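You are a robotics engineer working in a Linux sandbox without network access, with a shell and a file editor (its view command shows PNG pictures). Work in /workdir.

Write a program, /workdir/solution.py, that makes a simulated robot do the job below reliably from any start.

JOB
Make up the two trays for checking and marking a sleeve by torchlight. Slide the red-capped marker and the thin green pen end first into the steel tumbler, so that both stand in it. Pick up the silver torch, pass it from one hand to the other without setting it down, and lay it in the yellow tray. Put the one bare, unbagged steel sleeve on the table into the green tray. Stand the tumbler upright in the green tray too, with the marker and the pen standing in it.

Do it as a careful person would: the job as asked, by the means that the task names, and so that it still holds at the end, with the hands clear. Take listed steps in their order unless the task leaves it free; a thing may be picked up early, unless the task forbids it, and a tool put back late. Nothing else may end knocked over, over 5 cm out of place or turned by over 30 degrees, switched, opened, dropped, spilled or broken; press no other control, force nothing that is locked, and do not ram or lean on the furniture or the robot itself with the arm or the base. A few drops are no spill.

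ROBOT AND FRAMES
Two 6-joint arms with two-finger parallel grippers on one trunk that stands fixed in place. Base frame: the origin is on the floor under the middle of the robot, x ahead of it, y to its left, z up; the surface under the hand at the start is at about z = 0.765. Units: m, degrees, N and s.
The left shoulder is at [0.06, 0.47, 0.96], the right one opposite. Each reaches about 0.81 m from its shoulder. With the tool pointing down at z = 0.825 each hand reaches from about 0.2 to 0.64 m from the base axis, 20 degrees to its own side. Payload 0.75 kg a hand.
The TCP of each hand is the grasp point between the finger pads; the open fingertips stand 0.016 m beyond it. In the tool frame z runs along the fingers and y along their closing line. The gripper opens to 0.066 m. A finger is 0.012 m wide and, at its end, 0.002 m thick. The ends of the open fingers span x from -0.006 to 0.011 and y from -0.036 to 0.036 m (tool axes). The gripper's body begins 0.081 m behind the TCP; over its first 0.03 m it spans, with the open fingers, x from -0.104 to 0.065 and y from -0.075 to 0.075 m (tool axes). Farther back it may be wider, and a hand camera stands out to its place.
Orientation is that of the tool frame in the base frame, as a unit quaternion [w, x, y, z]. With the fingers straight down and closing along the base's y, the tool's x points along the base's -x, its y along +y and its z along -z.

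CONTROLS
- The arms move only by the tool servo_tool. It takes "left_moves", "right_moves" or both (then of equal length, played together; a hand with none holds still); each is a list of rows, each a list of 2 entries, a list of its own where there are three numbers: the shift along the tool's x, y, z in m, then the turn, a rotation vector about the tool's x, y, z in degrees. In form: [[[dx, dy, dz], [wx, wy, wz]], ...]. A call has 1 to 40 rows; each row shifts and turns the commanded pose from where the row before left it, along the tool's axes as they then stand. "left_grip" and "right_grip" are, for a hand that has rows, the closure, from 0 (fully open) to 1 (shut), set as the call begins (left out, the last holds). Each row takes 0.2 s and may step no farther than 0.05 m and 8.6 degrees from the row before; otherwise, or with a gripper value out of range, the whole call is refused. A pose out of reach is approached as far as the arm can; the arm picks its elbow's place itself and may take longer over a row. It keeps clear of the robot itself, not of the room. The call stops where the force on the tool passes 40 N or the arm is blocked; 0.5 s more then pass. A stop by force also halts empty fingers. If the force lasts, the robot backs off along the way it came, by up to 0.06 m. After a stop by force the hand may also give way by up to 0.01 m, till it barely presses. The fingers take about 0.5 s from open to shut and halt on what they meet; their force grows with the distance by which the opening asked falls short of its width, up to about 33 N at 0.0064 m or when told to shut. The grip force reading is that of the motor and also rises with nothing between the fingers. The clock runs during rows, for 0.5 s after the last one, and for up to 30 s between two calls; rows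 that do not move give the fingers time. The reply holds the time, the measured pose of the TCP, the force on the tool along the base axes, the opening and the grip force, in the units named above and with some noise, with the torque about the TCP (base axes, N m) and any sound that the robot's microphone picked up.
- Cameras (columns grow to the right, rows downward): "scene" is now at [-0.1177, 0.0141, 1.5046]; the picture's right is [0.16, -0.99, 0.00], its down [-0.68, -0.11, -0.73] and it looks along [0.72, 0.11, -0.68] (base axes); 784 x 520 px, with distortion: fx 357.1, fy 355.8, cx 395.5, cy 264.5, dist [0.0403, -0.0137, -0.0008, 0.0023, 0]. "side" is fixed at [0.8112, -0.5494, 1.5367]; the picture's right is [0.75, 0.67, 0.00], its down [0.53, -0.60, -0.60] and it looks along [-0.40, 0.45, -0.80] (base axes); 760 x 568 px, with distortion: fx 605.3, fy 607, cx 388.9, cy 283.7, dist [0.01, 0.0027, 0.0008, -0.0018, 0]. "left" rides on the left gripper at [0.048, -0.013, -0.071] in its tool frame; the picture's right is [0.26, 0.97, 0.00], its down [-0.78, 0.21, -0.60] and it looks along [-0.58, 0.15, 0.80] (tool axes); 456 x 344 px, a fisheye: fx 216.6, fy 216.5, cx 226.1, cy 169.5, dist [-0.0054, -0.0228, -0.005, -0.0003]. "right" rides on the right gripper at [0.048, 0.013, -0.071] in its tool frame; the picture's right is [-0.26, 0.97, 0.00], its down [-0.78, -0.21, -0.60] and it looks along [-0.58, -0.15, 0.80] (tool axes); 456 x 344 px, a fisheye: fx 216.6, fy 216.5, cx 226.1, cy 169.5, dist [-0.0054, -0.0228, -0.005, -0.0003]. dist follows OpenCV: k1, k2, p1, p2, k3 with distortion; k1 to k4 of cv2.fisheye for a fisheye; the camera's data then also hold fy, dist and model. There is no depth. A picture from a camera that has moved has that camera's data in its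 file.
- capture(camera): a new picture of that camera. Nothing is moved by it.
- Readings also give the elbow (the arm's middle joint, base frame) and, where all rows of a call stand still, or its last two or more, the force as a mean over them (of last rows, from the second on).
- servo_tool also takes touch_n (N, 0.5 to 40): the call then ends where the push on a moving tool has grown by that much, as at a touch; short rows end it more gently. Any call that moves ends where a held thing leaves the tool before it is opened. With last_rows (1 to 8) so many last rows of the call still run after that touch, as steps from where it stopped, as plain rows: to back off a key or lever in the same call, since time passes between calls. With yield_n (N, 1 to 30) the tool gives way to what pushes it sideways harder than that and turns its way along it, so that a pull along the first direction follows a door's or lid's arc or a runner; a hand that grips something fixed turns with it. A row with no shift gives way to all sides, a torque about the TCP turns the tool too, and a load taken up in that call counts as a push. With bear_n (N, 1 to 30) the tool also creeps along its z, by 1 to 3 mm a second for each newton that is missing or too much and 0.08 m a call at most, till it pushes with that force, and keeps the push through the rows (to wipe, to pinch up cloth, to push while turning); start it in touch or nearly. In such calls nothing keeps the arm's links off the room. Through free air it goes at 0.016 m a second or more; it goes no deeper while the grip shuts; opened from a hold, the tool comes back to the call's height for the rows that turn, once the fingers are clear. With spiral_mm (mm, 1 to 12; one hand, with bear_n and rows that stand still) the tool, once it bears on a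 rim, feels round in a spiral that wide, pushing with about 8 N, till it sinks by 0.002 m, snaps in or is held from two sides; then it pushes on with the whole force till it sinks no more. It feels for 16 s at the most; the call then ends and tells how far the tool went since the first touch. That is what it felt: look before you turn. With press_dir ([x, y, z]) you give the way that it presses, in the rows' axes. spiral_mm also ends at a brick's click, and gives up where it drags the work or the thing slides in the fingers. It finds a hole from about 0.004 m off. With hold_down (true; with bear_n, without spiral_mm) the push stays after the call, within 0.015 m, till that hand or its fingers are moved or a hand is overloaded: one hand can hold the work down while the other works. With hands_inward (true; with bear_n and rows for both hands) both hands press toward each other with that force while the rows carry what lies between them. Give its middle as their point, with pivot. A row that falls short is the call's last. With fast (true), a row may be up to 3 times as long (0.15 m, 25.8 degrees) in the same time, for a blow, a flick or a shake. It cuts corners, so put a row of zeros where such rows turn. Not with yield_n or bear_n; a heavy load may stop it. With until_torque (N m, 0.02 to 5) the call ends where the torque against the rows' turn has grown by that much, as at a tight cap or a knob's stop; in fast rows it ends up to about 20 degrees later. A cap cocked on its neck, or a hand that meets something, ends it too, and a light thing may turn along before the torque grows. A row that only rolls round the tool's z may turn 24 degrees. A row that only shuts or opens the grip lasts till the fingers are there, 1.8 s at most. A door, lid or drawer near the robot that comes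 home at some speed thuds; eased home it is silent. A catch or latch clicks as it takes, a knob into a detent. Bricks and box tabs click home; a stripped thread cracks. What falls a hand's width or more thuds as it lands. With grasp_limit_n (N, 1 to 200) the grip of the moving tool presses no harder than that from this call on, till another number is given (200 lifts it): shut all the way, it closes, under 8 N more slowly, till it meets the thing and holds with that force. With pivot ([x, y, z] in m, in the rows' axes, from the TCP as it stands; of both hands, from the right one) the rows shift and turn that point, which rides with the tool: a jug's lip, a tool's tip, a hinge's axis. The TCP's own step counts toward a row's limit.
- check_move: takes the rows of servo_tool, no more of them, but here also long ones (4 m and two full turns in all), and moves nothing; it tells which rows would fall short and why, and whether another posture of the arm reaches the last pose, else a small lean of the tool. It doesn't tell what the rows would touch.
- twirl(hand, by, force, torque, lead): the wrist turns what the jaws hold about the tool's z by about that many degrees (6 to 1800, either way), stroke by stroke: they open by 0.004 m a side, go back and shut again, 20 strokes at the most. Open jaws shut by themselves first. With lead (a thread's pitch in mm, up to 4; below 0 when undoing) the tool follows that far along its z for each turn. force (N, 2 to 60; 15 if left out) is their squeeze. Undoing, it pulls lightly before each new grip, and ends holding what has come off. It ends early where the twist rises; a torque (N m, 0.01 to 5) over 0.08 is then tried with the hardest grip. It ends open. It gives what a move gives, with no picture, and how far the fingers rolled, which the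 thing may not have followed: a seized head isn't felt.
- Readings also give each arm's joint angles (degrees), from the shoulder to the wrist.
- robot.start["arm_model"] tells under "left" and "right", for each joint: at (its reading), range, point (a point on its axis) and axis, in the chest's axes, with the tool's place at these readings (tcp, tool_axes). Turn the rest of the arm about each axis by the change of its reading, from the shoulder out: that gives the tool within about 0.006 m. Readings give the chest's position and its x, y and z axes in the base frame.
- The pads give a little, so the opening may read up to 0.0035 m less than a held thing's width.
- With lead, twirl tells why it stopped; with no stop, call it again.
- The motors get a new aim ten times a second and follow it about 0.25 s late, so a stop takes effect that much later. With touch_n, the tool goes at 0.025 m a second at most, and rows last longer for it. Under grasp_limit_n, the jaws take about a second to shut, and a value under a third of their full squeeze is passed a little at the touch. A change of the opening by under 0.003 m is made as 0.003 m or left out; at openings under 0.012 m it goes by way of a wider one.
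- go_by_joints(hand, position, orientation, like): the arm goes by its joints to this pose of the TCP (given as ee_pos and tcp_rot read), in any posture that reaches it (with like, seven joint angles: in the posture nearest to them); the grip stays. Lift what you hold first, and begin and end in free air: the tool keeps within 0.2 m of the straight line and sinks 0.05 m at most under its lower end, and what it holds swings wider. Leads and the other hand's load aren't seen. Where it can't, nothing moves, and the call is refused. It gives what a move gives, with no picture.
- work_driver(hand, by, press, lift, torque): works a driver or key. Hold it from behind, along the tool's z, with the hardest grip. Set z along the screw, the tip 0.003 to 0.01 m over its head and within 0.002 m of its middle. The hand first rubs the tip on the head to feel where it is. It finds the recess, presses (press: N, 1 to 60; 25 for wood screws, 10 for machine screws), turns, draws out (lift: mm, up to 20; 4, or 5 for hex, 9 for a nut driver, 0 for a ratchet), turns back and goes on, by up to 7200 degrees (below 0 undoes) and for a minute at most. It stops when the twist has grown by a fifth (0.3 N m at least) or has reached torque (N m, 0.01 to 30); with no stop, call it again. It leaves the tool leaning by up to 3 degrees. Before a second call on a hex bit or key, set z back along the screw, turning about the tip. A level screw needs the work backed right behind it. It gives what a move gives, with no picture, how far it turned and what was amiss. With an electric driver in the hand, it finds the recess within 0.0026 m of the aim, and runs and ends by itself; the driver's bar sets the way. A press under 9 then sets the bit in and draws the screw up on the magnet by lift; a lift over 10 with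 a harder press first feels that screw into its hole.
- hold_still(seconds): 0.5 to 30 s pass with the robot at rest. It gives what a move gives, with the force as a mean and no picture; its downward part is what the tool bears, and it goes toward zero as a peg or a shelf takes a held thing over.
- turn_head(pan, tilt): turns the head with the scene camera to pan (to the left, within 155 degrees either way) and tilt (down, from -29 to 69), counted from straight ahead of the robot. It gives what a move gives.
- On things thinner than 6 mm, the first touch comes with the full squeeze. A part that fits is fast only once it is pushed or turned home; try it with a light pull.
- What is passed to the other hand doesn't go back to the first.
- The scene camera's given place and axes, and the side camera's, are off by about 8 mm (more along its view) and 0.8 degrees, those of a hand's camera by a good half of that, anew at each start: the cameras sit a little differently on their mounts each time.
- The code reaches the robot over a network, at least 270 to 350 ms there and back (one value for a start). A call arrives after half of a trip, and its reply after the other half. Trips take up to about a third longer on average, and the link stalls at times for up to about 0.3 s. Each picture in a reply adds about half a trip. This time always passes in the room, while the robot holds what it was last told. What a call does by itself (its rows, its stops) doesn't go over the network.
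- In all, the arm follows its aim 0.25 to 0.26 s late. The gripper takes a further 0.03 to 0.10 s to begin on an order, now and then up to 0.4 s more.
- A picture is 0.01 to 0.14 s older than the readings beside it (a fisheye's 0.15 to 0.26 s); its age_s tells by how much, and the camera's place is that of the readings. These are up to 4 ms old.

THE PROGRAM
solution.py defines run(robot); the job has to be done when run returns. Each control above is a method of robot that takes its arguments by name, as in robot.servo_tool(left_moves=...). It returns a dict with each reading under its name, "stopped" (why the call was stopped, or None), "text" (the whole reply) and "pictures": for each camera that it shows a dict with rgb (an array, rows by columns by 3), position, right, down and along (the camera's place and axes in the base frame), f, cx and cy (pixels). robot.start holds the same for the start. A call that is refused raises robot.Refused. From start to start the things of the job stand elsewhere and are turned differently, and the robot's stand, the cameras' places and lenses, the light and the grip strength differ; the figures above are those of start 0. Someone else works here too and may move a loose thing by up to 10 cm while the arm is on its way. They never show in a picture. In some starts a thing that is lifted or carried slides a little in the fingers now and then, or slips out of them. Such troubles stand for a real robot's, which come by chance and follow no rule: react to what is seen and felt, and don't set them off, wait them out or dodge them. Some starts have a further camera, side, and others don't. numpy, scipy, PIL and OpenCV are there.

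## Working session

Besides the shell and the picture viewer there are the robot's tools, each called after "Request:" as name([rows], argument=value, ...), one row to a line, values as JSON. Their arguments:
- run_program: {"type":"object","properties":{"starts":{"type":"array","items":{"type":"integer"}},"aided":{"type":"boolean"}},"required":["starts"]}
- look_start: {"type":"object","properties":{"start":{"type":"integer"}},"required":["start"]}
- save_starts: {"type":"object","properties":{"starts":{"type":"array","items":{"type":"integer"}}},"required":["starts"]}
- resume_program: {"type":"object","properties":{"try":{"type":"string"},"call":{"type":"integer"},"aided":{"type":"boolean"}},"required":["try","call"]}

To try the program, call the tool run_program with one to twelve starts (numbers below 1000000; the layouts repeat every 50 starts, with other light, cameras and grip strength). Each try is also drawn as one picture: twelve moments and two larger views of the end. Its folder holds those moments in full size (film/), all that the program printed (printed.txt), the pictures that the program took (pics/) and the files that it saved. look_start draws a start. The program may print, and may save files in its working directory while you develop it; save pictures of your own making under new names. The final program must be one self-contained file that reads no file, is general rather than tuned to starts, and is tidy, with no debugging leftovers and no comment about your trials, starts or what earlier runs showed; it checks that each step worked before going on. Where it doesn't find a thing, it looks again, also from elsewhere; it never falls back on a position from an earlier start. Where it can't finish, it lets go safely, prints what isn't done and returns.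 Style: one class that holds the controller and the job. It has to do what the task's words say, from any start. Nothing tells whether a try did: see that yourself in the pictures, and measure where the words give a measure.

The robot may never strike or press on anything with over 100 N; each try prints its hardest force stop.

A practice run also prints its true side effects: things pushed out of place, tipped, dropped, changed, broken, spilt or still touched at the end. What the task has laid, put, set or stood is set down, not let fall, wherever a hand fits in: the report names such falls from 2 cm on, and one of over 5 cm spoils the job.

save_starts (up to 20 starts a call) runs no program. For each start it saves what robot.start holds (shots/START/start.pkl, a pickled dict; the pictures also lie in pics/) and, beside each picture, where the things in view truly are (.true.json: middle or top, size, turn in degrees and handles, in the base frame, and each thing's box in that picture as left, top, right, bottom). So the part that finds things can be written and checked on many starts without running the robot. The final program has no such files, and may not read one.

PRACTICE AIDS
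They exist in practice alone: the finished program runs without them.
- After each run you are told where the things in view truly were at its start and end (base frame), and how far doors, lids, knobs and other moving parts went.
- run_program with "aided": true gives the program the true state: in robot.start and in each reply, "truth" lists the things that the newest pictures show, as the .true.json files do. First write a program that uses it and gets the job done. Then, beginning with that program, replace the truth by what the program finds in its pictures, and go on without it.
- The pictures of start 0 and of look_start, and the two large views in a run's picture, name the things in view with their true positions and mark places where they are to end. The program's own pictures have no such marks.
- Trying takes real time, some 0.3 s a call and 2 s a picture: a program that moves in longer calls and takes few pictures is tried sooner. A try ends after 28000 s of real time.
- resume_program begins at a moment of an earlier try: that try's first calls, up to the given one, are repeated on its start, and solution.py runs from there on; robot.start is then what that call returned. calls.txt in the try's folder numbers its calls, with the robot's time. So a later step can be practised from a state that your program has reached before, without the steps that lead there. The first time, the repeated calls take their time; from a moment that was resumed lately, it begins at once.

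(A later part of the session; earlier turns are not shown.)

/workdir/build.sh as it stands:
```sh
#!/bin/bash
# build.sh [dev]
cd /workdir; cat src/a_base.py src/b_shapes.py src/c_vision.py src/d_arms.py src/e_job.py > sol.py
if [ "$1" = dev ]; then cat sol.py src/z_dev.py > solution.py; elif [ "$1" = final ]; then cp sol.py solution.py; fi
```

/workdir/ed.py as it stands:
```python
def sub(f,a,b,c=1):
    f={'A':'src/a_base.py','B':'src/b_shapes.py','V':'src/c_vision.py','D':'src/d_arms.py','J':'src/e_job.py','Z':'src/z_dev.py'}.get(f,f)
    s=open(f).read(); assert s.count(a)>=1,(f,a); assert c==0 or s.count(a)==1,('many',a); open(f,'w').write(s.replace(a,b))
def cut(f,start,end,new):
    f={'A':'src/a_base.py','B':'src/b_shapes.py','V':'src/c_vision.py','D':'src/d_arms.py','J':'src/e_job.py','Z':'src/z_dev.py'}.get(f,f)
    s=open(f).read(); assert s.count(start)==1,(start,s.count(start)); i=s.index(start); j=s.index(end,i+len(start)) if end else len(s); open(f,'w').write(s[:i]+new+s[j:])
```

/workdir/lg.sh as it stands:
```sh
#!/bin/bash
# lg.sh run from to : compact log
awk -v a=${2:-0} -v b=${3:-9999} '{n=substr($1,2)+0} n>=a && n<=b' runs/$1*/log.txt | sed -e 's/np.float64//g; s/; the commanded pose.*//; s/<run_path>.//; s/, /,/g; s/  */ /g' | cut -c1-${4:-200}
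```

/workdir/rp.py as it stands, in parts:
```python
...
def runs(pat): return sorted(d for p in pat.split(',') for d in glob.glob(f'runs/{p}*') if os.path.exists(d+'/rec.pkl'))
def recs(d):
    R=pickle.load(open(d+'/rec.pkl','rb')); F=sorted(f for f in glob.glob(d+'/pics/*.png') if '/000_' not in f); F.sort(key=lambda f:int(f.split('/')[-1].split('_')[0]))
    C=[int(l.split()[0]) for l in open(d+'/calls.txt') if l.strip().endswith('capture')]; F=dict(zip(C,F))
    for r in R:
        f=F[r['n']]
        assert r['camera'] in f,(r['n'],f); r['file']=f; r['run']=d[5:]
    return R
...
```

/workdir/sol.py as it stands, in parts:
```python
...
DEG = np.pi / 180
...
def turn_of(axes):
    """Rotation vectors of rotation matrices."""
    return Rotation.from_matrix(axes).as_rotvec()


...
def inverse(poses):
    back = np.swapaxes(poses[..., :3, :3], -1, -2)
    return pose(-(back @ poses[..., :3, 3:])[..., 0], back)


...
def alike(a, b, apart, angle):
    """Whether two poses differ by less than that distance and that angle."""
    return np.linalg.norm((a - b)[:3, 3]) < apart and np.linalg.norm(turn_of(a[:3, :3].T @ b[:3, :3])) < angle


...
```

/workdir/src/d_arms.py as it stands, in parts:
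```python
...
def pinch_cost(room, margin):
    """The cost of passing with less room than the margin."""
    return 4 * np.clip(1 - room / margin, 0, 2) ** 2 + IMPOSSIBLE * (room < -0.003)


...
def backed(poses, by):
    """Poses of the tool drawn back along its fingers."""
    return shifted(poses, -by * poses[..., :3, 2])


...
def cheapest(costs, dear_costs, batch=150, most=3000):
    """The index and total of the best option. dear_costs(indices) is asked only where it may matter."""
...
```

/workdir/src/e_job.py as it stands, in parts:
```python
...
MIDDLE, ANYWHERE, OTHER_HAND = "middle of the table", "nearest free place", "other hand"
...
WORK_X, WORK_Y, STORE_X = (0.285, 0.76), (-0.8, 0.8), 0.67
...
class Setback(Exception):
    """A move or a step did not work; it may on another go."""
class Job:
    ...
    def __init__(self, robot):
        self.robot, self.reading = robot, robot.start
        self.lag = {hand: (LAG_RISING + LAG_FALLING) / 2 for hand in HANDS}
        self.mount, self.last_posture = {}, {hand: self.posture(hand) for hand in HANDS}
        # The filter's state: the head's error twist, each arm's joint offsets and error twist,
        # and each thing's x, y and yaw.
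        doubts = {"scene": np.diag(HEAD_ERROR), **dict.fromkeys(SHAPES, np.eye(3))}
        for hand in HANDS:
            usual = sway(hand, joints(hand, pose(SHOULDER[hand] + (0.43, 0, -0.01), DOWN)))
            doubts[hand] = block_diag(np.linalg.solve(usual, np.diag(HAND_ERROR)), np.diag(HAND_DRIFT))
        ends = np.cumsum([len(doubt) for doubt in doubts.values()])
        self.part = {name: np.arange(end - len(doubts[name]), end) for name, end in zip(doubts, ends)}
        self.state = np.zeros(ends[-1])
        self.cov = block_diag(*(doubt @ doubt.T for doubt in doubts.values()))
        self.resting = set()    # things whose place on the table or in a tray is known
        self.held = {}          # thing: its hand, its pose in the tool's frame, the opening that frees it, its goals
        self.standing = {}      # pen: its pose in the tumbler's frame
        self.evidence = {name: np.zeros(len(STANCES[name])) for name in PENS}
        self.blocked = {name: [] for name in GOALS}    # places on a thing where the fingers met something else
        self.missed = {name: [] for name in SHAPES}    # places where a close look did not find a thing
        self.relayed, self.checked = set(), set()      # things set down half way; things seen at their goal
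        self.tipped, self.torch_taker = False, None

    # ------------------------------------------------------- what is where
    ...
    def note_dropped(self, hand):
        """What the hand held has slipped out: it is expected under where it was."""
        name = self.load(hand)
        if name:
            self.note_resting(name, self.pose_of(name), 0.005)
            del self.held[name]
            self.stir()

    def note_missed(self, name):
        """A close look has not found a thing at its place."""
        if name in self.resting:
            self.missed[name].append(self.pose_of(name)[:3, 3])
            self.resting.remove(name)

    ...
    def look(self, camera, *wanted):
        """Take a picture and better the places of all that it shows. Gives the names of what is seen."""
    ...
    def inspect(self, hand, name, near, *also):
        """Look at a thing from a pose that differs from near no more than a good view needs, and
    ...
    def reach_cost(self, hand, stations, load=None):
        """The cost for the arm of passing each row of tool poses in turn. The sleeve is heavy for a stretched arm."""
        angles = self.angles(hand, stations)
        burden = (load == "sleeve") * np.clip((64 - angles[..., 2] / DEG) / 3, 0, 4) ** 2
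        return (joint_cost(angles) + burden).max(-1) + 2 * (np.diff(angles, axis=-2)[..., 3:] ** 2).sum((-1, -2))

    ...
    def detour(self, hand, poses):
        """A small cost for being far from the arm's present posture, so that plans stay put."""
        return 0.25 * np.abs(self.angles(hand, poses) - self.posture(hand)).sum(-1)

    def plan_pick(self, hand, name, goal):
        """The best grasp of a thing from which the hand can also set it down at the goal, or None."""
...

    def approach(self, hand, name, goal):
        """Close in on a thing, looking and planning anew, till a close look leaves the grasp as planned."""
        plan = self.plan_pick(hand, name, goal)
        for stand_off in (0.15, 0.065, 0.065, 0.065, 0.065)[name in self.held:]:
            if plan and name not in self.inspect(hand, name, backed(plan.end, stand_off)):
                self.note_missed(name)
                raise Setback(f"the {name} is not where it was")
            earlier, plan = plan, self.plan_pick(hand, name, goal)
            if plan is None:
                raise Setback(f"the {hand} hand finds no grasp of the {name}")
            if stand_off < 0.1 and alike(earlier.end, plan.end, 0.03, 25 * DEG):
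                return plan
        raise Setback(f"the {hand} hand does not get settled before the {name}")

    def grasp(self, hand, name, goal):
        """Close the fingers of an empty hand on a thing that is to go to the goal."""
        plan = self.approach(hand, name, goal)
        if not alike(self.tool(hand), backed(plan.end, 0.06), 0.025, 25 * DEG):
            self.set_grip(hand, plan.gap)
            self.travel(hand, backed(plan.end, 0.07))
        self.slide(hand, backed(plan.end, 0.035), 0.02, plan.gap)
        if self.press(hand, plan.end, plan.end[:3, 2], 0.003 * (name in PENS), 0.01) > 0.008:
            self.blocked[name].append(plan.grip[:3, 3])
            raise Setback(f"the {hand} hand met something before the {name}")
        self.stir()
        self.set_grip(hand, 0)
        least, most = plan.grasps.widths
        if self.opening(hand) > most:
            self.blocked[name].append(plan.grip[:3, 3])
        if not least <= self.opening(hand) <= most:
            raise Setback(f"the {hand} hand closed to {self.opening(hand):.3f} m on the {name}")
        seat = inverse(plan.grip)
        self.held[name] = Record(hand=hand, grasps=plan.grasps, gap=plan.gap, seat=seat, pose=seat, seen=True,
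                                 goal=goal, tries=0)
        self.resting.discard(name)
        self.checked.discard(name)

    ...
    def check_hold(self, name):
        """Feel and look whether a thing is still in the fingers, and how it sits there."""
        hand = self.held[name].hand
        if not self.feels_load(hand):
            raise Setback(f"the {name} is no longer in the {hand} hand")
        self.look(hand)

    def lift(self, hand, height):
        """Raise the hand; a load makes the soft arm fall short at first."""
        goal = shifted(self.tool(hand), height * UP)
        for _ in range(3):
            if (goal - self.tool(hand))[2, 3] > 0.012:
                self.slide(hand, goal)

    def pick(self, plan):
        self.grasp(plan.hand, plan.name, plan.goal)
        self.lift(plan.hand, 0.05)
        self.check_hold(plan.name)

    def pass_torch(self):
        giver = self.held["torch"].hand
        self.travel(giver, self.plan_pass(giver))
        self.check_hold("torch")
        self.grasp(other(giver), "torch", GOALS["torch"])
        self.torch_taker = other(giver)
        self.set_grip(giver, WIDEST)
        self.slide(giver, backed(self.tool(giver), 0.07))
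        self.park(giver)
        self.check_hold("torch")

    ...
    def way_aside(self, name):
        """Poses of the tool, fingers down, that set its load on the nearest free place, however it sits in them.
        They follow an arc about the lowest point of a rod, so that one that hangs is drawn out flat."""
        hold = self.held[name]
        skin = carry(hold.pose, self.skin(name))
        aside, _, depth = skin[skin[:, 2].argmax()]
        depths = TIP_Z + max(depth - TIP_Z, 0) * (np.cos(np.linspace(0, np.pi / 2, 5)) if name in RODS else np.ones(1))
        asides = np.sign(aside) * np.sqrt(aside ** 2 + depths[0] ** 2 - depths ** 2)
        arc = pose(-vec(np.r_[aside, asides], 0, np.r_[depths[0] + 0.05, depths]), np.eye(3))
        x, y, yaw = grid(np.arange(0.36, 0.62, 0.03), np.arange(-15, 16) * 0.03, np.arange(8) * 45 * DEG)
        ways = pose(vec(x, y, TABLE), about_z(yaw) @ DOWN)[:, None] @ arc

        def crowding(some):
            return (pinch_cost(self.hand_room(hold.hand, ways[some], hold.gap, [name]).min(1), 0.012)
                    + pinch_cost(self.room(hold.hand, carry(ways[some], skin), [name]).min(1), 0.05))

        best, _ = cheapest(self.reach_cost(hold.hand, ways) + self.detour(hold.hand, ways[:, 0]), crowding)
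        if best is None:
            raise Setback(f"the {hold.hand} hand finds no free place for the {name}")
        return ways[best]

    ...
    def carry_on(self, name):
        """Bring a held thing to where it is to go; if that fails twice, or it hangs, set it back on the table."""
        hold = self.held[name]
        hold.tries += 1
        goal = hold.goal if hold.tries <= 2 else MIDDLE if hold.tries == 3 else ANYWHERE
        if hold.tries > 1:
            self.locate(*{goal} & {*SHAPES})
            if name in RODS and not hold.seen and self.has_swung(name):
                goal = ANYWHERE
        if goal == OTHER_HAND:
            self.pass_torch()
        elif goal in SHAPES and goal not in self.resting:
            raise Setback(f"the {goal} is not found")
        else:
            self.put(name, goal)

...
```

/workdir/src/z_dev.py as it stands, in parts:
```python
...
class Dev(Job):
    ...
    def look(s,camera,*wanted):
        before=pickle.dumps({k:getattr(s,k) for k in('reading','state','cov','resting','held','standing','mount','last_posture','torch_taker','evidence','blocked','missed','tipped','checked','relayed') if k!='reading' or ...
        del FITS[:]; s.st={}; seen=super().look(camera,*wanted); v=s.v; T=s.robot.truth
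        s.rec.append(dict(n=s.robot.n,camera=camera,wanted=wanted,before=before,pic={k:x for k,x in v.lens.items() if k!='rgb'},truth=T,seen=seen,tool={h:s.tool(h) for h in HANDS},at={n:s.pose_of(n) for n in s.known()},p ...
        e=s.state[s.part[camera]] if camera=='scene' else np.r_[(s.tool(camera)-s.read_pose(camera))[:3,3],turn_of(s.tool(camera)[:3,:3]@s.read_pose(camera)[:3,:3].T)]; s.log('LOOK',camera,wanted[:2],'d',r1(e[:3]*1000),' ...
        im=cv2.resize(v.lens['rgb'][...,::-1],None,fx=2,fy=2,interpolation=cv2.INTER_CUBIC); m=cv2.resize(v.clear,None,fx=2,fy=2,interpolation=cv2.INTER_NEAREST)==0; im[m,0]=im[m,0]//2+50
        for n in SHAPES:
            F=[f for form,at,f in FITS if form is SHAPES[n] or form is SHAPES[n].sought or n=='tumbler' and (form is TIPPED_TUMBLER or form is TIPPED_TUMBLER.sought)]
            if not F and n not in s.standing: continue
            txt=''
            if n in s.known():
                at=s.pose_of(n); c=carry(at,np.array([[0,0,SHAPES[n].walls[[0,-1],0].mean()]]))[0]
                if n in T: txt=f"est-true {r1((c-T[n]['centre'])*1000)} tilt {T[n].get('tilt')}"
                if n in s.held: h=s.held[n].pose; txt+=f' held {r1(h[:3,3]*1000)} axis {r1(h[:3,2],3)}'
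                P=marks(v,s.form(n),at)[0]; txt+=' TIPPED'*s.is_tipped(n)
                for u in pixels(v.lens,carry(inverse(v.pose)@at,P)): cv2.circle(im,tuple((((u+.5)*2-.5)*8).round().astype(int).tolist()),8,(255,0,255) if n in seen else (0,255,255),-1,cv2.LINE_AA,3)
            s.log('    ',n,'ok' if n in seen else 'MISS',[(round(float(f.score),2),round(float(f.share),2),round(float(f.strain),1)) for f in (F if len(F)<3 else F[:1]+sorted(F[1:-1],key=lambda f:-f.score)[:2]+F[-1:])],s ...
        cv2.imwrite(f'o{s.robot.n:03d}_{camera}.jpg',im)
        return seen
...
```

```bash
cd /workdir; cat > p9.py <<'E'
from ed import *
cut('J','    def approach(self, hand, name, goal):','    def grasp(','''    def approach(self, hand, name, goal):
        """Close in on a thing, planning anew after each look, till a close look leaves the grasp as planned.
        Where the looks go on disagreeing about the best grasp, the last one counts."""
        plan = self.plan_pick(hand, name, goal)
        for stand_off in (0.15, 0.065, 0.065, 0.065)[name in self.held:]:
            if plan and name not in self.inspect(hand, name, backed(plan.end, stand_off)):
                self.note_missed(name)
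                raise Setback(f"the {name} is not where it was")
            earlier, plan = plan, self.plan_pick(hand, name, goal)
            if plan is None:
                raise Setback(f"the {hand} hand finds no grasp of the {name}")
            if stand_off < 0.1 and alike(earlier.end, plan.end, 0.03, 25 * DEG):
                break
        return plan

''')
cut('J','    def pick(self, plan):','    def pass_torch(','''    def pick(self, plan):
        """Grasp a thing and lift it. If it does not sit in the fingers as planned, it is grasped afresh once."""
        hand, name = plan.hand, plan.name
        self.grasp(hand, name, plan.goal)
        hold = self.held[name]
        well_held = name in self.look(hand) and alike(hold.pose, hold.seat, 0.02, 20 * DEG)
        if not well_held and name not in self.regrasped:
            self.regrasped.add(name)
            self.note_dropped(hand)
            raise Setback(f"the {name} does not sit in the {hand} hand as planned")
        self.regrasped.discard(name)
        self.lift(hand, 0.05)
        self.check_hold(name)

''')
sub('J','''        self.tipped, self.torch_taker = False, None
''','''        self.regrasped = set()                         # things let go again because they sat badly in the fingers
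        self.tipped, self.torch_taker = False, None
''')
sub('J','''        goal = hold.goal if hold.tries <= 2 else MIDDLE if hold.tries == 3 else ANYWHERE
''','''        goal = hold.goal if hold.tries <= 2 else MIDDLE if hold.tries == 3 and hold.seen else ANYWHERE
''')
sub('J','''        best, _ = cheapest(self.reach_cost(hold.hand, ways) + self.detour(hold.hand, ways[:, 0]), crowding)
''','''        near_edge = pinch_cost(ways[:, -1, 0, 3] - WORK_X[0] - 0.06, 0.06)
        best, _ = cheapest(self.reach_cost(hold.hand, ways) + self.detour(hold.hand, ways[:, 0]) + near_edge, crowding)
''')
sub('Z',"'checked','relayed')","'checked','relayed','regrasped')")
E
python3 p9.py && ./build.sh dev && awk 'length>120{print FILENAME": "FNR": "length}' src/[a-e]*.py; cat > seat.py <<'E'
from rp import *
import sys
# how far is the first in-hand fit from the planned seat
for d in runs(sys.argv[1]):
    R=recs(d); out=[]; last=None
    for r in R:
        b=pickle.loads(r['before'])
        for name,h in b['held'].items():
            if h.hand==r['camera'] and h.pose is h.seat and h.tries==0:
                p=inverse(r['tool'][h.hand])@r['at'][name]
                out.append(f"{name[:3]}{'' if name in r['seen'] else '!MISS'} {np.linalg.norm((p-h.seat)[:3,3])*1000:.0f}/{np.linalg.norm(turn_of(p[:3,:3].T@h.seat[:3,:3]))/DEG:.0f}")
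    print(d[5:],' '.join(out))
E
python3 seat.py 023,024
```

```text
023_start77 mar 1/2 pen 4/1 tor 4/1 tor 4/1 sle 2/0 tum 10/3
023_start78 mar 3/3 pen 2/4 tor 3/1 tor 6/1 sle 8/5 tum 15/3 tum 3/1
023_start79 mar!MISS 0/0 mar 1/3 pen 3/1 tor 4/1 tor 3/2 tor 4/1 sle 6/1 tum 6/2
023_start80 mar 5/2 pen 1/2 tor 2/1 tor 7/0 sle 2/1 tum 7/3
023_start81 mar 5/1 pen 2/1 tor 4/0 tor 5/3 sle 5/2 tum 3/2
023_start82 mar 4/2 pen 3/0 tor 7/2 tor 3/2 sle 6/5 tum 6/3 tum 12/8
023_start83 mar 3/1 mar 5/1 pen 2/1 tor 4/1 tor 3/1 sle 4/1 tum 16/9
023_start85 mar 2/2 pen 1/1 tor 4/2 tor 4/3 sle 2/1 tum!MISS 0/0 tum 5/1 tum 3/1
023_start86 mar 4/1 pen 2/1 tor 6/0 tor 7/4 sle 3/2 tum 2/1
023_start87 mar 4/1 pen 2/1 tor 1/1 tor 4/2 sle 2/1 tum 4/2
023_start88 mar!MISS 0/0 mar 1/2 pen 2/0 tor 7/0 tor 5/1 sle 4/2 tum 9/5
023_start89 mar 1/1 pen 7/3 tor 3/2 tor 3/2 sle 3/1 tum 1/1
024_start100 mar 6/2 pen 2/2 tor 1/1 tor 4/1 sle 6/1 tum 8/3 tum 2/1
024_start101 mar 2/2 pen 1/1 pen 3/1 tor 4/0 tor 3/1 sle 2/4 tum 2/2
024_start102 mar 2/2 mar 9/4 pen 3/0 tor 2/1 tor 4/3 sle 2/1 tum 4/1
024_start103 mar 2/1 pen 4/1 tor 3/1 tor 5/1 sle 5/4 tum 4/1 tum 6/2
024_start104 mar 2/2 pen 3/1 tor 5/1 tor 4/1 sle 2/3 tum 8/4
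024_start105 mar 2/1 pen 3/2 tor 4/0 tor 6/2 sle 5/2 sle 4/3 tum 5/1 tum 4/1
024_start106 mar 5/2 pen 6/3 tor 2/0 tor 6/3 sle 2/1 tum 3/2
024_start107 mar 1/2 pen 2/3 tor 4/1 tor 2/4 sle 5/1 tum 5/2 tum 3/1
024_start108 mar 2/2 pen 2/2 tor 7/1 tor 2/3 sle 5/2 tum 3/1
024_start109 mar 3/1 pen 3/3 pen!MISS 0/0 tor 5/0 tor 6/3 sle 3/1 tum 1/1
024_start110 mar 3/2 pen 4/4 tor 1/1 tor 6/1 sle 3/1 tum 2/1
024_start111 mar 3/2 pen 1/0 tor 2/1 tor 3/2 sle 2/1 tum 2/1
```

Request:
run_program(starts=[109,79,100,112,113,114,115,116,117,118,119,120], aided=true)

```text
start 109: the program ran to its end; ended at 390 s after 157 calls; force stops 0; side effects: none; picture: runs/025_start109/film.png
truly, at the start (base frame, m): marker pen middle [0.459, -0.125, 0.774], turned -81.0 degrees; tumbler top [0.547, 0.084, 0.769], turned -100.0 degrees; pen middle [0.386, -0.213, 0.77], turned 77.0 degrees; torch middle [0.427, 0.227, 0.787], turned -137.0 degrees; yellow sample tray top [0.601, -0.132, 0.767], turned -176.0 degrees; bare steel sleeve middle [0.415, 0.064, 0.782], turned 125.0 degrees; green bore-ok tray top [0.581, 0.247, 0.767], turned -88.0 degrees; steel tumbler middle [0.547, 0.084, 0.814], turned -100.0 degrees; green bore-ok tray middle [0.581, 0.247, 0.782], turned -88.0 degrees; yellow sample tray middle [0.601, -0.132, 0.782], turned -176.0 degrees; bagged steel sleeve middle [0.765, 0.31, 0.785], turned 130.0 degrees; milky bag middle [0.766, 0.329, 0.767]; milky bag middle [0.769, 0.318, 0.766]
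truly, at the end (base frame, m): marker pen middle [0.599, 0.195, 0.84], turned -13.0 degrees; tumbler top [0.584, 0.203, 0.773], turned -101.0 degrees; pen middle [0.58, 0.18, 0.843], turned 63.0 degrees; torch middle [0.594, -0.133, 0.787], turned 7.0 degrees; yellow sample tray top [0.594, -0.132, 0.767], turned -176.0 degrees; bare steel sleeve middle [0.582, 0.291, 0.786], turned 154.0 degrees; green bore-ok tray top [0.581, 0.247, 0.767], turned -88.0 degrees; steel tumbler middle [0.584, 0.203, 0.818], turned -101.0 degrees; lid middle [0.55, -0.67, 1.013], turned 90.0 degrees; green water bottle middle [0.55, -0.67, 0.891], turned 90.0 degrees
Setback: the right hand closed to 0.000 m on the pen.
Done: both trays are made up.

start 79: the program ran to its end; ended at 427 s after 176 calls; force stops 2, the hardest at 40 N; side effects: none; picture: runs/025_start79/film.png
truly, at the start (base frame, m): marker pen middle [0.342, -0.144, 0.774], turned -102.0 degrees; tumbler top [0.543, -0.051, 0.769], turned -126.0 degrees; pen middle [0.398, -0.321, 0.77], turned 11.0 degrees; torch middle [0.363, 0.155, 0.787], turned 54.0 degrees; yellow sample tray top [0.562, -0.259, 0.767], turned 99.0 degrees; bare steel sleeve middle [0.421, -0.047, 0.782], turned 163.0 degrees; green bore-ok tray top [0.541, 0.137, 0.767], turned -84.0 degrees; steel tumbler middle [0.543, -0.051, 0.814], turned -126.0 degrees; green bore-ok tray middle [0.541, 0.137, 0.782], turned -84.0 degrees; yellow sample tray middle [0.562, -0.259, 0.782], turned 99.0 degrees
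truly, at the end (base frame, m): marker pen middle [0.562, 0.193, 0.841], turned 22.0 degrees; tumbler top [0.555, 0.192, 0.773], turned -58.0 degrees; pen middle [0.555, 0.177, 0.836], turned -54.0 degrees; torch middle [0.568, -0.268, 0.787], turned 102.0 degrees; yellow sample tray top [0.561, -0.264, 0.767], turned 99.0 degrees; bare steel sleeve middle [0.55, 0.094, 0.786], turned -151.0 degrees; green bore-ok tray top [0.541, 0.137, 0.767], turned -84.0 degrees; steel tumbler middle [0.555, 0.192, 0.818], turned -58.0 degrees; lid middle [0.5, -0.77, 1.013], turned 90.0 degrees; green water bottle middle [0.5, -0.77, 0.891], turned 90.0 degrees
Setback: the right hand was stopped in row 1 (right hand): the force on the tool passed its limit at 40 N (the readings are from after the stop); the commanded pose is now the measured one.
Setback: the right hand was stopped in row 1 (right hand): the force on the tool passed its limit at 40 N (the readings are from after the stop); the commanded pose is now the measured one.
Done: both trays are made up.

start 100: the program ran to its end; ended at 413 s after 172 calls; force stops 0; side effects: none; picture: runs/025_start100/film.png
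truly, at the start (base frame, m): marker pen middle [0.386, -0.253, 0.774], turned 135.0 degrees; tumbler top [0.651, -0.092, 0.769], turned -68.0 degrees; pen middle [0.391, -0.148, 0.77], turned 0.0 degrees; torch middle [0.396, 0.131, 0.787], turned 70.0 degrees; yellow sample tray top [0.565, -0.316, 0.767], turned -79.0 degrees; bare steel sleeve middle [0.411, -0.067, 0.782], turned -111.0 degrees; green bore-ok tray top [0.56, 0.12, 0.767], turned 90.0 degrees; steel tumbler middle [0.651, -0.092, 0.814], turned -68.0 degrees; yellow sample tray middle [0.565, -0.316, 0.782], turned -79.0 degrees; green bore-ok tray middle [0.56, 0.12, 0.782], turned 90.0 degrees; bagged steel sleeve middle [0.713, -0.289, 0.783], turned -172.0 degrees; bagged steel sleeve middle [0.713, -0.365, 0.783], turned 112.0 degrees; bagged steel sleeve middle [0.74, -0.215, 0.783], turned -70.0 degrees; bagged steel sleeve middle [0.703, -0.445, 0.783], turned 34.0 degrees; bagged steel sleeve middle [0.778, -0.326, 0.783], turned -93.0 degrees; bagged steel sleeve middle [0.715, 0.16, 0.785], turned 130.0 degrees
truly, at the end (base frame, m): marker pen middle [0.564, 0.147, 0.839], turned -79.0 degrees; tumbler top [0.562, 0.16, 0.773], turned 90.0 degrees; pen middle [0.552, 0.17, 0.836], turned -6.0 degrees; torch middle [0.561, -0.306, 0.787], turned -74.0 degrees; yellow sample tray top [0.561, -0.309, 0.767], turned -79.0 degrees; bare steel sleeve middle [0.564, 0.075, 0.786], turned -72.0 degrees; green bore-ok tray top [0.56, 0.12, 0.767], turned 90.0 degrees; steel tumbler middle [0.562, 0.16, 0.818], turned 90.0 degrees; lid middle [0.5, -0.82, 1.013], turned 90.0 degrees; yellow sample tray middle [0.561, -0.309, 0.782], turned -79.0 degrees
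Setback: the tumbler is not seen in the fingers.
Done: both trays are made up.

start 112: the program ran to its end; ended at 351 s after 145 calls; force stops 0; side effects: none; picture: runs/025_start112/film.png
truly, at the start (base frame, m): marker pen middle [0.471, -0.173, 0.774], turned 85.0 degrees; tumbler top [0.613, 0.038, 0.769], turned 143.0 degrees; pen middle [0.392, -0.281, 0.77], turned -8.0 degrees; torch middle [0.429, 0.195, 0.787], turned 84.0 degrees; yellow sample tray top [0.57, -0.2, 0.767], turned 90.0 degrees; bare steel sleeve middle [0.364, -0.019, 0.782], turned -26.0 degrees; green bore-ok tray top [0.56, 0.22, 0.767], turned 90.0 degrees; steel tumbler middle [0.613, 0.038, 0.814], turned 143.0 degrees; yellow sample tray middle [0.57, -0.2, 0.782], turned 90.0 degrees; green bore-ok tray middle [0.56, 0.22, 0.782], turned 90.0 degrees
truly, at the end (base frame, m): marker pen middle [0.577, 0.269, 0.84], turned -151.0 degrees; tumbler top [0.561, 0.259, 0.773], turned 93.0 degrees; pen middle [0.552, 0.247, 0.836], turned -94.0 degrees; torch middle [0.574, -0.207, 0.787], turned 97.0 degrees; yellow sample tray top [0.57, -0.205, 0.767], turned 90.0 degrees; bare steel sleeve middle [0.562, 0.178, 0.786], turned 7.0 degrees; green bore-ok tray top [0.56, 0.22, 0.767], turned 90.0 degrees; steel tumbler middle [0.561, 0.259, 0.818], turned 93.0 degrees; lid middle [0.5, -0.72, 1.013], turned 90.0 degrees; green water bottle middle [0.5, -0.72, 0.891], turned 90.0 degrees
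Done: both trays are made up.

start 113: the program ran to its end; ended at 489 s after 186 calls; force stops 0; side effects: none; picture: runs/025_start113/film.png
truly, at the start (base frame, m): marker pen middle [0.381, -0.06, 0.774], turned 112.0 degrees; tumbler top [0.548, 0.091, 0.769], turned -90.0 degrees; pen middle [0.34, -0.207, 0.77], turned -116.0 degrees; torch middle [0.362, 0.28, 0.787], turned -36.0 degrees; yellow sample tray top [0.539, -0.131, 0.767], turned -71.0 degrees; bare steel sleeve middle [0.431, 0.08, 0.782], turned -102.0 degrees; green bore-ok tray top [0.56, 0.27, 0.767], turned 90.0 degrees; steel tumbler middle [0.548, 0.091, 0.814], turned -90.0 degrees; yellow sample tray middle [0.539, -0.131, 0.782], turned -71.0 degrees; green bore-ok tray middle [0.56, 0.27, 0.782], turned 90.0 degrees; bagged steel sleeve middle [0.714, -0.139, 0.783], turned -172.0 degrees; bagged steel sleeve middle [0.713, -0.215, 0.783], turned 112.0 degrees; bagged steel sleeve middle [0.74, -0.065, 0.783], turned -70.0 degrees
truly, at the end (base frame, m): marker pen middle [0.558, 0.214, 0.839], turned 47.0 degrees; tumbler top [0.565, 0.225, 0.773], turned -97.0 degrees; pen middle [0.58, 0.22, 0.837], turned 113.0 degrees; torch middle [0.55, -0.139, 0.785], turned 112.0 degrees; yellow sample tray top [0.54, -0.138, 0.767], turned -71.0 degrees; bare steel sleeve middle [0.562, 0.311, 0.786], turned -78.0 degrees; green bore-ok tray top [0.56, 0.27, 0.767], turned 90.0 degrees; steel tumbler middle [0.565, 0.225, 0.818], turned -97.0 degrees; lid middle [0.5, -0.67, 1.013], turned 90.0 degrees; green water bottle middle [0.5, -0.67, 0.891], turned 90.0 degrees
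Setback: the torch is not where it was.
Done: both trays are made up.

start 114: the program ran to its end; ended at 414 s after 175 calls; force stops 0; side effects: none; picture: runs/025_start114/film.png
truly, at the start (base frame, m): marker pen middle [0.438, -0.156, 0.774], turned -124.0 degrees; tumbler top [0.579, 0.012, 0.769], turned -41.0 degrees; pen middle [0.335, -0.187, 0.77], turned -96.0 degrees; torch middle [0.411, 0.2, 0.787], turned 61.0 degrees; yellow sample tray top [0.57, -0.2, 0.767], turned 90.0 degrees; bare steel sleeve middle [0.358, 0.046, 0.782], turned 33.0 degrees; green bore-ok tray top [0.56, 0.22, 0.767], turned 90.0 degrees; steel tumbler middle [0.579, 0.012, 0.814], turned -41.0 degrees; green bore-ok tray middle [0.56, 0.22, 0.782], turned 90.0 degrees; yellow sample tray middle [0.57, -0.2, 0.782], turned 90.0 degrees
truly, at the end (base frame, m): marker pen middle [0.57, 0.274, 0.838], turned 60.0 degrees; tumbler top [0.563, 0.263, 0.773], turned 51.0 degrees; pen middle [0.555, 0.281, 0.839], turned -8.0 degrees; torch middle [0.578, -0.21, 0.785], turned 91.0 degrees; yellow sample tray top [0.57, -0.209, 0.767], turned 90.0 degrees; bare steel sleeve middle [0.561, 0.179, 0.786], turned 82.0 degrees; green bore-ok tray top [0.56, 0.22, 0.767], turned 90.0 degrees; steel tumbler middle [0.563, 0.263, 0.818], turned 51.0 degrees; green water bottle middle [0.5, -0.72, 0.891], turned 90.0 degrees
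Setback: the right hand closed to 0.000 m on the marker.
Setback: the right hand was stopped in row 9 (right hand): the held thing left the tool; the commanded pose is now the measured one.
Done: both trays are made up.

start 115: the program ran to its end; ended at 428 s after 176 calls; force stops 0; side effects: none; picture: runs/025_start115/film.png
truly, at the start (base frame, m): marker pen middle [0.477, -0.143, 0.774], turned 81.0 degrees; tumbler top [0.582, 0.041, 0.769], turned -79.0 degrees; pen middle [0.336, -0.073, 0.77], turned 125.0 degrees; torch middle [0.387, 0.24, 0.787], turned -8.0 degrees; yellow sample tray top [0.57, -0.15, 0.767], turned 90.0 degrees; bare steel sleeve middle [0.374, 0.073, 0.782], turned 139.0 degrees; green bore-ok tray top [0.553, 0.216, 0.767], turned -89.0 degrees; steel tumbler middle [0.582, 0.041, 0.814], turned -79.0 degrees; yellow sample tray middle [0.57, -0.15, 0.782], turned 90.0 degrees; green bore-ok tray middle [0.553, 0.216, 0.782], turned -89.0 degrees; bagged steel sleeve middle [0.714, -0.139, 0.783], turned -172.0 degrees; bagged steel sleeve middle [0.713, -0.215, 0.783], turned 112.0 degrees
truly, at the end (base frame, m): marker pen middle [0.56, 0.24, 0.84], turned 165.0 degrees; tumbler top [0.553, 0.257, 0.773], turned -127.0 degrees; pen middle [0.544, 0.262, 0.835], turned -25.0 degrees; torch middle [0.572, -0.158, 0.786], turned 87.0 degrees; yellow sample tray top [0.57, -0.156, 0.767], turned 90.0 degrees; bare steel sleeve middle [0.556, 0.175, 0.786], turned 100.0 degrees; green bore-ok tray top [0.553, 0.216, 0.767], turned -89.0 degrees; steel tumbler middle [0.553, 0.257, 0.818], turned -127.0 degrees; lid middle [0.5, -0.67, 1.013], turned 90.0 degrees; green water bottle middle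 [0.5, -0.67, 0.891], turned 90.0 degrees
Setback: the left hand finds no grasp of the pen.
Setback: the tumbler does not sit in the left hand as planned.
Setback: the tumbler is not seen in the fingers.
Done: both trays are made up.

start 116: the program ran to its end; ended at 426 s after 172 calls; force stops 0; side effects: none; picture: runs/025_start116/film.png
truly, at the start (base frame, m): marker pen middle [0.402, -0.109, 0.774], turned -175.0 degrees; tumbler top [0.594, 0.021, 0.769], turned -117.0 degrees; pen middle [0.379, -0.212, 0.77], turned 97.0 degrees; torch middle [0.357, 0.137, 0.787], turned -144.0 degrees; yellow sample tray top [0.559, -0.229, 0.767], turned -88.0 degrees; bare steel sleeve middle [0.413, -0.025, 0.782], turned -46.0 degrees; green bore-ok tray top [0.56, 0.22, 0.767], turned 90.0 degrees; steel tumbler middle [0.594, 0.021, 0.814], turned -117.0 degrees; green bore-ok tray middle [0.56, 0.22, 0.782], turned 90.0 degrees; yellow sample tray middle [0.559, -0.229, 0.782], turned -88.0 degrees; bagged steel sleeve middle [0.715, 0.26, 0.785], turned 130.0 degrees; milky bag middle [0.716, 0.278, 0.767]; milky bag middle [0.719, 0.268, 0.766]; bagged steel sleeve middle [0.714, -0.189, 0.783], turned -172.0 degrees
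truly, at the end (base frame, m): marker pen middle [0.575, 0.253, 0.839], turned 23.0 degrees; tumbler top [0.56, 0.258, 0.773], turned -137.0 degrees; pen middle [0.553, 0.268, 0.836], turned -19.0 degrees; torch middle [0.566, -0.236, 0.787], turned 96.0 degrees; yellow sample tray top [0.556, -0.236, 0.767], turned -88.0 degrees; bare steel sleeve middle [0.564, 0.177, 0.786], turned -13.0 degrees; green bore-ok tray top [0.56, 0.22, 0.767], turned 90.0 degrees; steel tumbler middle [0.56, 0.258, 0.818], turned -137.0 degrees; green water bottle middle [0.5, -0.72, 0.891], turned 90.0 degrees
Done: both trays are made up.

start 117: the program ran to its end; ended at 416 s after 170 calls; force stops 0; side effects: none; picture: runs/025_start117/film.png
truly, at the start (base frame, m): marker pen middle [0.422, -0.266, 0.774], turned -104.0 degrees; tumbler top [0.576, 0.059, 0.769], turned -108.0 degrees; pen middle [0.322, -0.18, 0.77], turned -72.0 degrees; torch middle [0.402, 0.212, 0.787], turned 78.0 degrees; yellow sample tray top [0.535, -0.178, 0.767], turned 83.0 degrees; bare steel sleeve middle [0.364, -0.01, 0.782], turned -36.0 degrees; green bore-ok tray top [0.55, 0.24, 0.767], turned 83.0 degrees; steel tumbler middle [0.576, 0.059, 0.814], turned -108.0 degrees; green bore-ok tray middle [0.55, 0.24, 0.782], turned 83.0 degrees; yellow sample tray middle [0.535, -0.178, 0.782], turned 83.0 degrees; bagged steel sleeve middle [0.715, 0.26, 0.785], turned 130.0 degrees; milky bag middle [0.716, 0.278, 0.767]; milky bag middle [0.719, 0.268, 0.766]; bagged steel sleeve middle [0.713, -0.189, 0.783], turned -172.0 degrees; bagged steel sleeve middle [0.79, 0.066, 0.783], turned 47.0 degrees; bagged steel sleeve middle [0.74, -0.115, 0.783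], turned -70.0 degrees
truly, at the end (base frame, m): marker pen middle [0.561, 0.303, 0.838], turned 128.0 degrees; tumbler top [0.559, 0.288, 0.773], turned -5.0 degrees; pen middle [0.561, 0.276, 0.835], turned 126.0 degrees; torch middle [0.54, -0.189, 0.785], turned 86.0 degrees; yellow sample tray top [0.534, -0.185, 0.767], turned 84.0 degrees; bare steel sleeve middle [0.548, 0.197, 0.786], turned -10.0 degrees; green bore-ok tray top [0.55, 0.24, 0.767], turned 83.0 degrees; steel tumbler middle [0.559, 0.288, 0.818], turned -5.0 degrees; green water bottle middle [0.5, -0.72, 0.891], turned 90.0 degrees
Done: both trays are made up.

start 118: the program ran to its end; ended at 370 s after 154 calls; force stops 0; side effects: none; picture: runs/025_start118/film.png
truly, at the start (base frame, m): marker pen middle [0.46, -0.189, 0.774], turned -101.0 degrees; tumbler top [0.601, 0.035, 0.769], turned 13.0 degrees; pen middle [0.345, -0.098, 0.77], turned 60.0 degrees; torch middle [0.431, 0.198, 0.787], turned -111.0 degrees; yellow sample tray top [0.57, -0.2, 0.767], turned 90.0 degrees; bare steel sleeve middle [0.397, 0.033, 0.782], turned -27.0 degrees; green bore-ok tray top [0.56, 0.22, 0.767], turned 90.0 degrees; steel tumbler middle [0.601, 0.035, 0.814], turned 13.0 degrees; green bore-ok tray middle [0.56, 0.22, 0.782], turned 90.0 degrees; bagged steel sleeve middle [0.715, 0.26, 0.785], turned 130.0 degrees; yellow sample tray middle [0.57, -0.2, 0.782], turned 90.0 degrees; milky bag middle [0.716, 0.278, 0.767]; milky bag middle [0.719, 0.268, 0.766]; light blue rag middle [0.674, 0.513, 0.774], its own corners [[0.725, 0.489, 0.768], [0.745, 0.604, 0.768], [0.592, 0.592, 0.768], [0.582, 0.433, 0.769]], 79% lying open
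truly, at the end (base frame, m): marker pen middle [0.578, 0.256, 0.84], turned 24.0 degrees; tumbler top [0.561, 0.261, 0.773], turned -12.0 degrees; pen middle [0.565, 0.247, 0.835], turned -49.0 degrees; torch middle [0.567, -0.214, 0.786], turned 88.0 degrees; yellow sample tray top [0.569, -0.211, 0.767], turned 90.0 degrees; bare steel sleeve middle [0.562, 0.179, 0.786], turned 20.0 degrees; green bore-ok tray top [0.56, 0.22, 0.767], turned 90.0 degrees; steel tumbler middle [0.561, 0.261, 0.818], turned -12.0 degrees; lid middle [0.5, -0.72, 1.013], turned 90.0 degrees; green water bottle middle [0.5, -0.72, 0.891], turned 90.0 degrees
Setback: the left hand does not see the tumbler and the green tray as it expects.
Done: both trays are made up.

start 119: the program ran to its end; ended at 394 s after 167 calls; force stops 0; side effects: none; picture: runs/025_start119/film.png
truly, at the start (base frame, m): marker pen middle [0.456, -0.135, 0.774], turned 97.0 degrees; tumbler top [0.544, -0.031, 0.769], turned 110.0 degrees; pen middle [0.403, -0.233, 0.77], turned -81.0 degrees; torch middle [0.438, 0.229, 0.787], turned 64.0 degrees; yellow sample tray top [0.62, -0.2, 0.767], turned 90.0 degrees; bare steel sleeve middle [0.41, 0.034, 0.782], turned 163.0 degrees; green bore-ok tray top [0.588, 0.174, 0.767], turned 103.0 degrees; steel tumbler middle [0.544, -0.031, 0.814], turned 110.0 degrees; green bore-ok tray middle [0.588, 0.174, 0.782], turned 103.0 degrees
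truly, at the end (base frame, m): marker pen middle [0.601, 0.12, 0.84], turned 131.0 degrees; tumbler top [0.596, 0.133, 0.773], turned 149.0 degrees; pen middle [0.586, 0.125, 0.836], turned 75.0 degrees; torch middle [0.64, -0.209, 0.787], turned 92.0 degrees; yellow sample tray top [0.617, -0.207, 0.767], turned 89.0 degrees; bare steel sleeve middle [0.583, 0.217, 0.786], turned -162.0 degrees; green bore-ok tray top [0.588, 0.174, 0.767], turned 103.0 degrees; steel tumbler middle [0.596, 0.133, 0.818], turned 149.0 degrees; lid middle [0.55, -0.72, 1.013], turned 90.0 degrees; green water bottle middle [0.55, -0.72, 0.891], turned 90.0 degrees
Setback: the right hand was stopped in row 9 (right hand): the held thing left the tool; the commanded pose is now the measured one.
Done: both trays are made up.

start 120: the program ran to its end; ended at 485 s after 199 calls; force stops 1, the hardest at 40 N; side effects: none; picture: runs/025_start120/film.png
truly, at the start (base frame, m): marker pen middle [0.396, -0.182, 0.774], turned 89.0 degrees; tumbler top [0.602, -0.015, 0.769], turned -155.0 degrees; pen middle [0.461, -0.207, 0.77], turned -112.0 degrees; torch middle [0.385, 0.225, 0.787], turned -56.0 degrees; yellow sample tray top [0.57, -0.2, 0.767], turned 90.0 degrees; bare steel sleeve middle [0.426, -0.002, 0.782], turned -173.0 degrees; green bore-ok tray top [0.56, 0.22, 0.767], turned 90.0 degrees; steel tumbler middle [0.602, -0.015, 0.814], turned -155.0 degrees; green bore-ok tray middle [0.56, 0.22, 0.782], turned 90.0 degrees; yellow sample tray middle [0.57, -0.2, 0.782], turned 90.0 degrees
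truly, at the end (base frame, m): marker pen middle [0.569, 0.248, 0.838], turned -102.0 degrees; tumbler top [0.563, 0.259, 0.773], turned -61.0 degrees; pen middle [0.556, 0.268, 0.836], turned 106.0 degrees; torch middle [0.572, -0.211, 0.786], turned 88.0 degrees; yellow sample tray top [0.57, -0.209, 0.767], turned 90.0 degrees; bare steel sleeve middle [0.565, 0.178, 0.786], turned -154.0 degrees; green bore-ok tray top [0.56, 0.22, 0.767], turned 90.0 degrees; steel tumbler middle [0.563, 0.259, 0.818], turned -61.0 degrees; lid middle [0.5, -0.72, 1.013], turned 90.0 degrees; green water bottle middle [0.5, -0.72, 0.891], turned 90.0 degrees
Setback: the right hand met something before the torch.
Setback: the right hand closed to 0.010 m on the tumbler.
Done: both trays are made up.
```

```bash
cd /workdir; for s in 79 120; do for n in $(grep "RECOVER" runs/025_start$s/log.txt | sed 's/^\[\([0-9]*\)\].*/\1/'); do echo "== $s $n"; ./lg.sh 025_start$s $((n-4)) $((n+2)) 175 | grep -v "tray ok\|tray MISS\|sleeve\|marker MISS\|pen MISS"; done; done | head -80
```

```text
== 79 12
[8] travel right [0.336,-0.21,0.844] err [0.5,0.3,1.6] [-0.3,-0.5,0.4] q [30.0,11.0,132.0,72.0,32.0,72.0] F [2.3,0.6,5.4] w 0.066 0.0
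[9] LOOK right ('marker',) d [4.3,-1.9,-2.1] e [-0.3,-2.3,1.4]
[9] marker ok [(0.67,1.0,1.4)] est-true [5.4,2.7,0.0] tilt 0
[9] pen ok [(0.44,0.51,1.1)] est-true [3.1,2.4,0.0] tilt 0
[9] plan_pick right marker tumbler (2.9,'gap',0.044,'z',[0.06,0.3,-0.95],'x',[0.19,0.93,0.31])
[10] slide right [0.335,-0.2,0.815] err [-1.1,-0.2,0.1] [0.5,0.2,-0.2] q [39.0,15.0,124.0,25.0,30.0,123.0] F [-10.0,-8.4,1.4] w 0.0439 0.1
[11] slide right [0.338,-0.189,0.779] err [-0.9,-0.1,1.0] [-0.1,-0.0,0.5] q [40.0,22.0,122.0,27.0,25.0,120.0] F [-11.8,-10.4,8.3] w 0.0443 1.1
[11] pressed right [0.337,-0.19,0.782] err [-0.7,0.8,-1.8] [-0.1,-0.0,0.5] q [40.0,22.0,122.0,27.0,25.0,120.0] F [-11.8,-10.4,8.3] w 0.0443 1.1
[12] RECOVER the right hand was stopped in row 1 (right hand): the force on the tool passed its limit at 40 N (the readings are from after the stop)
[13] grip right 0.039 -> 0.0393 0.1 F [5.1,4.0,1.1]
[14] slide right [0.333,-0.201,0.828] err [-1.4,-2.2,-1.7] [-0.4,0.5,0.3] q [39.0,14.0,123.0,23.0,33.0,124.0] F [9.3,8.3,-8.6] w 0.0393 0.0
== 79 26
[22] grip right 0.044 -> 0.0439 0.0 F [-6.3,-5.7,2.8]
[23] travel right [0.334,-0.2,0.851] err [0.0,0.4,0.8] [0.2,0.1,0.0] q [42.0,13.0,116.0,9.0,45.0,139.0] F [11.6,10.7,-4.0] w 0.0439 0.1
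[24] slide right [0.335,-0.194,0.817] err [-0.5,-0.7,0.0] [-0.1,0.2,-0.0] q [42.0,18.0,117.0,10.0,39.0,138.0] F [1.9,0.4,5.6] w 0.0439 0.1
[25] slide right [0.336,-0.187,0.779] err [0.5,-0.4,2.3] [0.1,-0.3,0.2] q [43.0,24.0,117.0,11.0,33.0,137.0] F [-10.7,-13.4,15.0] w 0.0442 1.0
[25] pressed right [0.336,-0.188,0.782] err [0.6,0.1,-0.6] [0.1,-0.3,0.2] q [43.0,24.0,117.0,11.0,33.0,137.0] F [-10.7,-13.4,15.0] w 0.0442 1.0
[26] RECOVER the right hand was stopped in row 1 (right hand): the force on the tool passed its limit at 40 N (the readings are from after the stop)
[27] grip right 0.04 -> 0.04 0.1 F [6.2,5.8,0.7]
[28] slide right [0.333,-0.194,0.831] err [-1.1,-2.5,-4.2] [-0.2,0.6,-0.0] q [42.0,17.0,117.0,10.0,41.0,138.0] F [-0.2,0.3,-10.1] w 0.04 0.0
== 120 79
[75] grip right 0.042 -> 0.0422 0.0 F [-7.9,-6.3,0.2]
[76] travel right [0.393,-0.096,0.907] err [1.6,0.9,3.5] [0.6,-0.2,0.0] q [31.0,33.0,82.0,51.0,72.0,-20.0] F [-7.4,-5.9,2.5] w 0.0422 0.0
[77] slide right [0.38,-0.076,0.881] err [4.1,-4.9,2.0] [-0.1,-0.2,-0.4] q [33.0,35.0,84.0,51.0,68.0,-21.0] F [2.1,-5.2,9.2] w 0.0414 0.0
[78] slide right [0.367,-0.056,0.856] err [19.4,-15.3,5.5] [0.1,-0.9,-2.0] q [34.0,37.0,84.0,53.0,64.0,-22.0] F [2.6,-24.1,16.0] w 0.0403 0.1
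[79] pressed right [0.367,-0.056,0.856] err [19.7,-15.1,5.0] [0.2,-0.9,-2.0] q [34.0,37.0,84.0,53.0,64.0,-22.0] F [-0.8,-8.4,9.7] w 0.0403 0.0
[79] RECOVER the right hand met something before the torch
[80] slide left [0.353,-0.075,0.94] err [-2.0,1.3,-127.5] [1.0,0.9,0.2] q [-53.0,48.0,88.0,-101.0,37.0,-147.0] F [-0.9,1.9,1.6] w 0.0258 31.1
[81] grip right 0.042 -> 0.0418 0.1 F [-1.8,-0.9,-1.1]
== 120 147
[143] grip right 0.026 -> 0.0255 0.1 F [-12.2,-8.8,1.3]
[144] travel right [0.55,-0.032,0.905] err [-3.0,-1.7,-2.5] [-0.0,0.4,0.2] q [37.0,40.0,69.0,26.0,32.0,-40.0] F [-18.9,-12.5,1.9] w 0.0255 0.1
[145] slide right [0.564,-0.013,0.88] err [3.6,0.5,0.4] [-0.0,-0.2,-0.3] q [37.0,48.0,59.0,24.0,33.0,-37.0] F [-22.4,-16.6,0.2] w 0.0255 0.0
[146] slide right [0.577,0.006,0.854] err [0.1,0.8,-0.9] [-0.0,-0.2,0.2] q [38.0,55.0,50.0,23.0,35.0,-36.0] F [-24.1,-18.7,2.1] w 0.0255 0.0
[146] pressed right [0.577,0.006,0.854] err [0.1,0.8,-0.9] [-0.0,-0.2,0.2] q [38.0,55.0,50.0,23.0,35.0,-36.0] F [-24.1,-18.7,2.1] w 0.0255 0.0
[147] grip right 0 -> 0.0103 30.9 F [1.8,1.2,5.7]
[147] RECOVER the right hand closed to 0.010 m on the tumbler
[148] grip right 0.03 -> 0.0304 0.1 F [-9.7,-6.8,2.2]
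[149] slide right [0.558,-0.02,0.89] err [-1.2,-2.1,-9.3] [-0.4,0.6,0.0] q [37.0,45.0,64.0,25.0,32.0,-40.0] F [22.1,16.8,-4.5] w 0.0304 0.0
```

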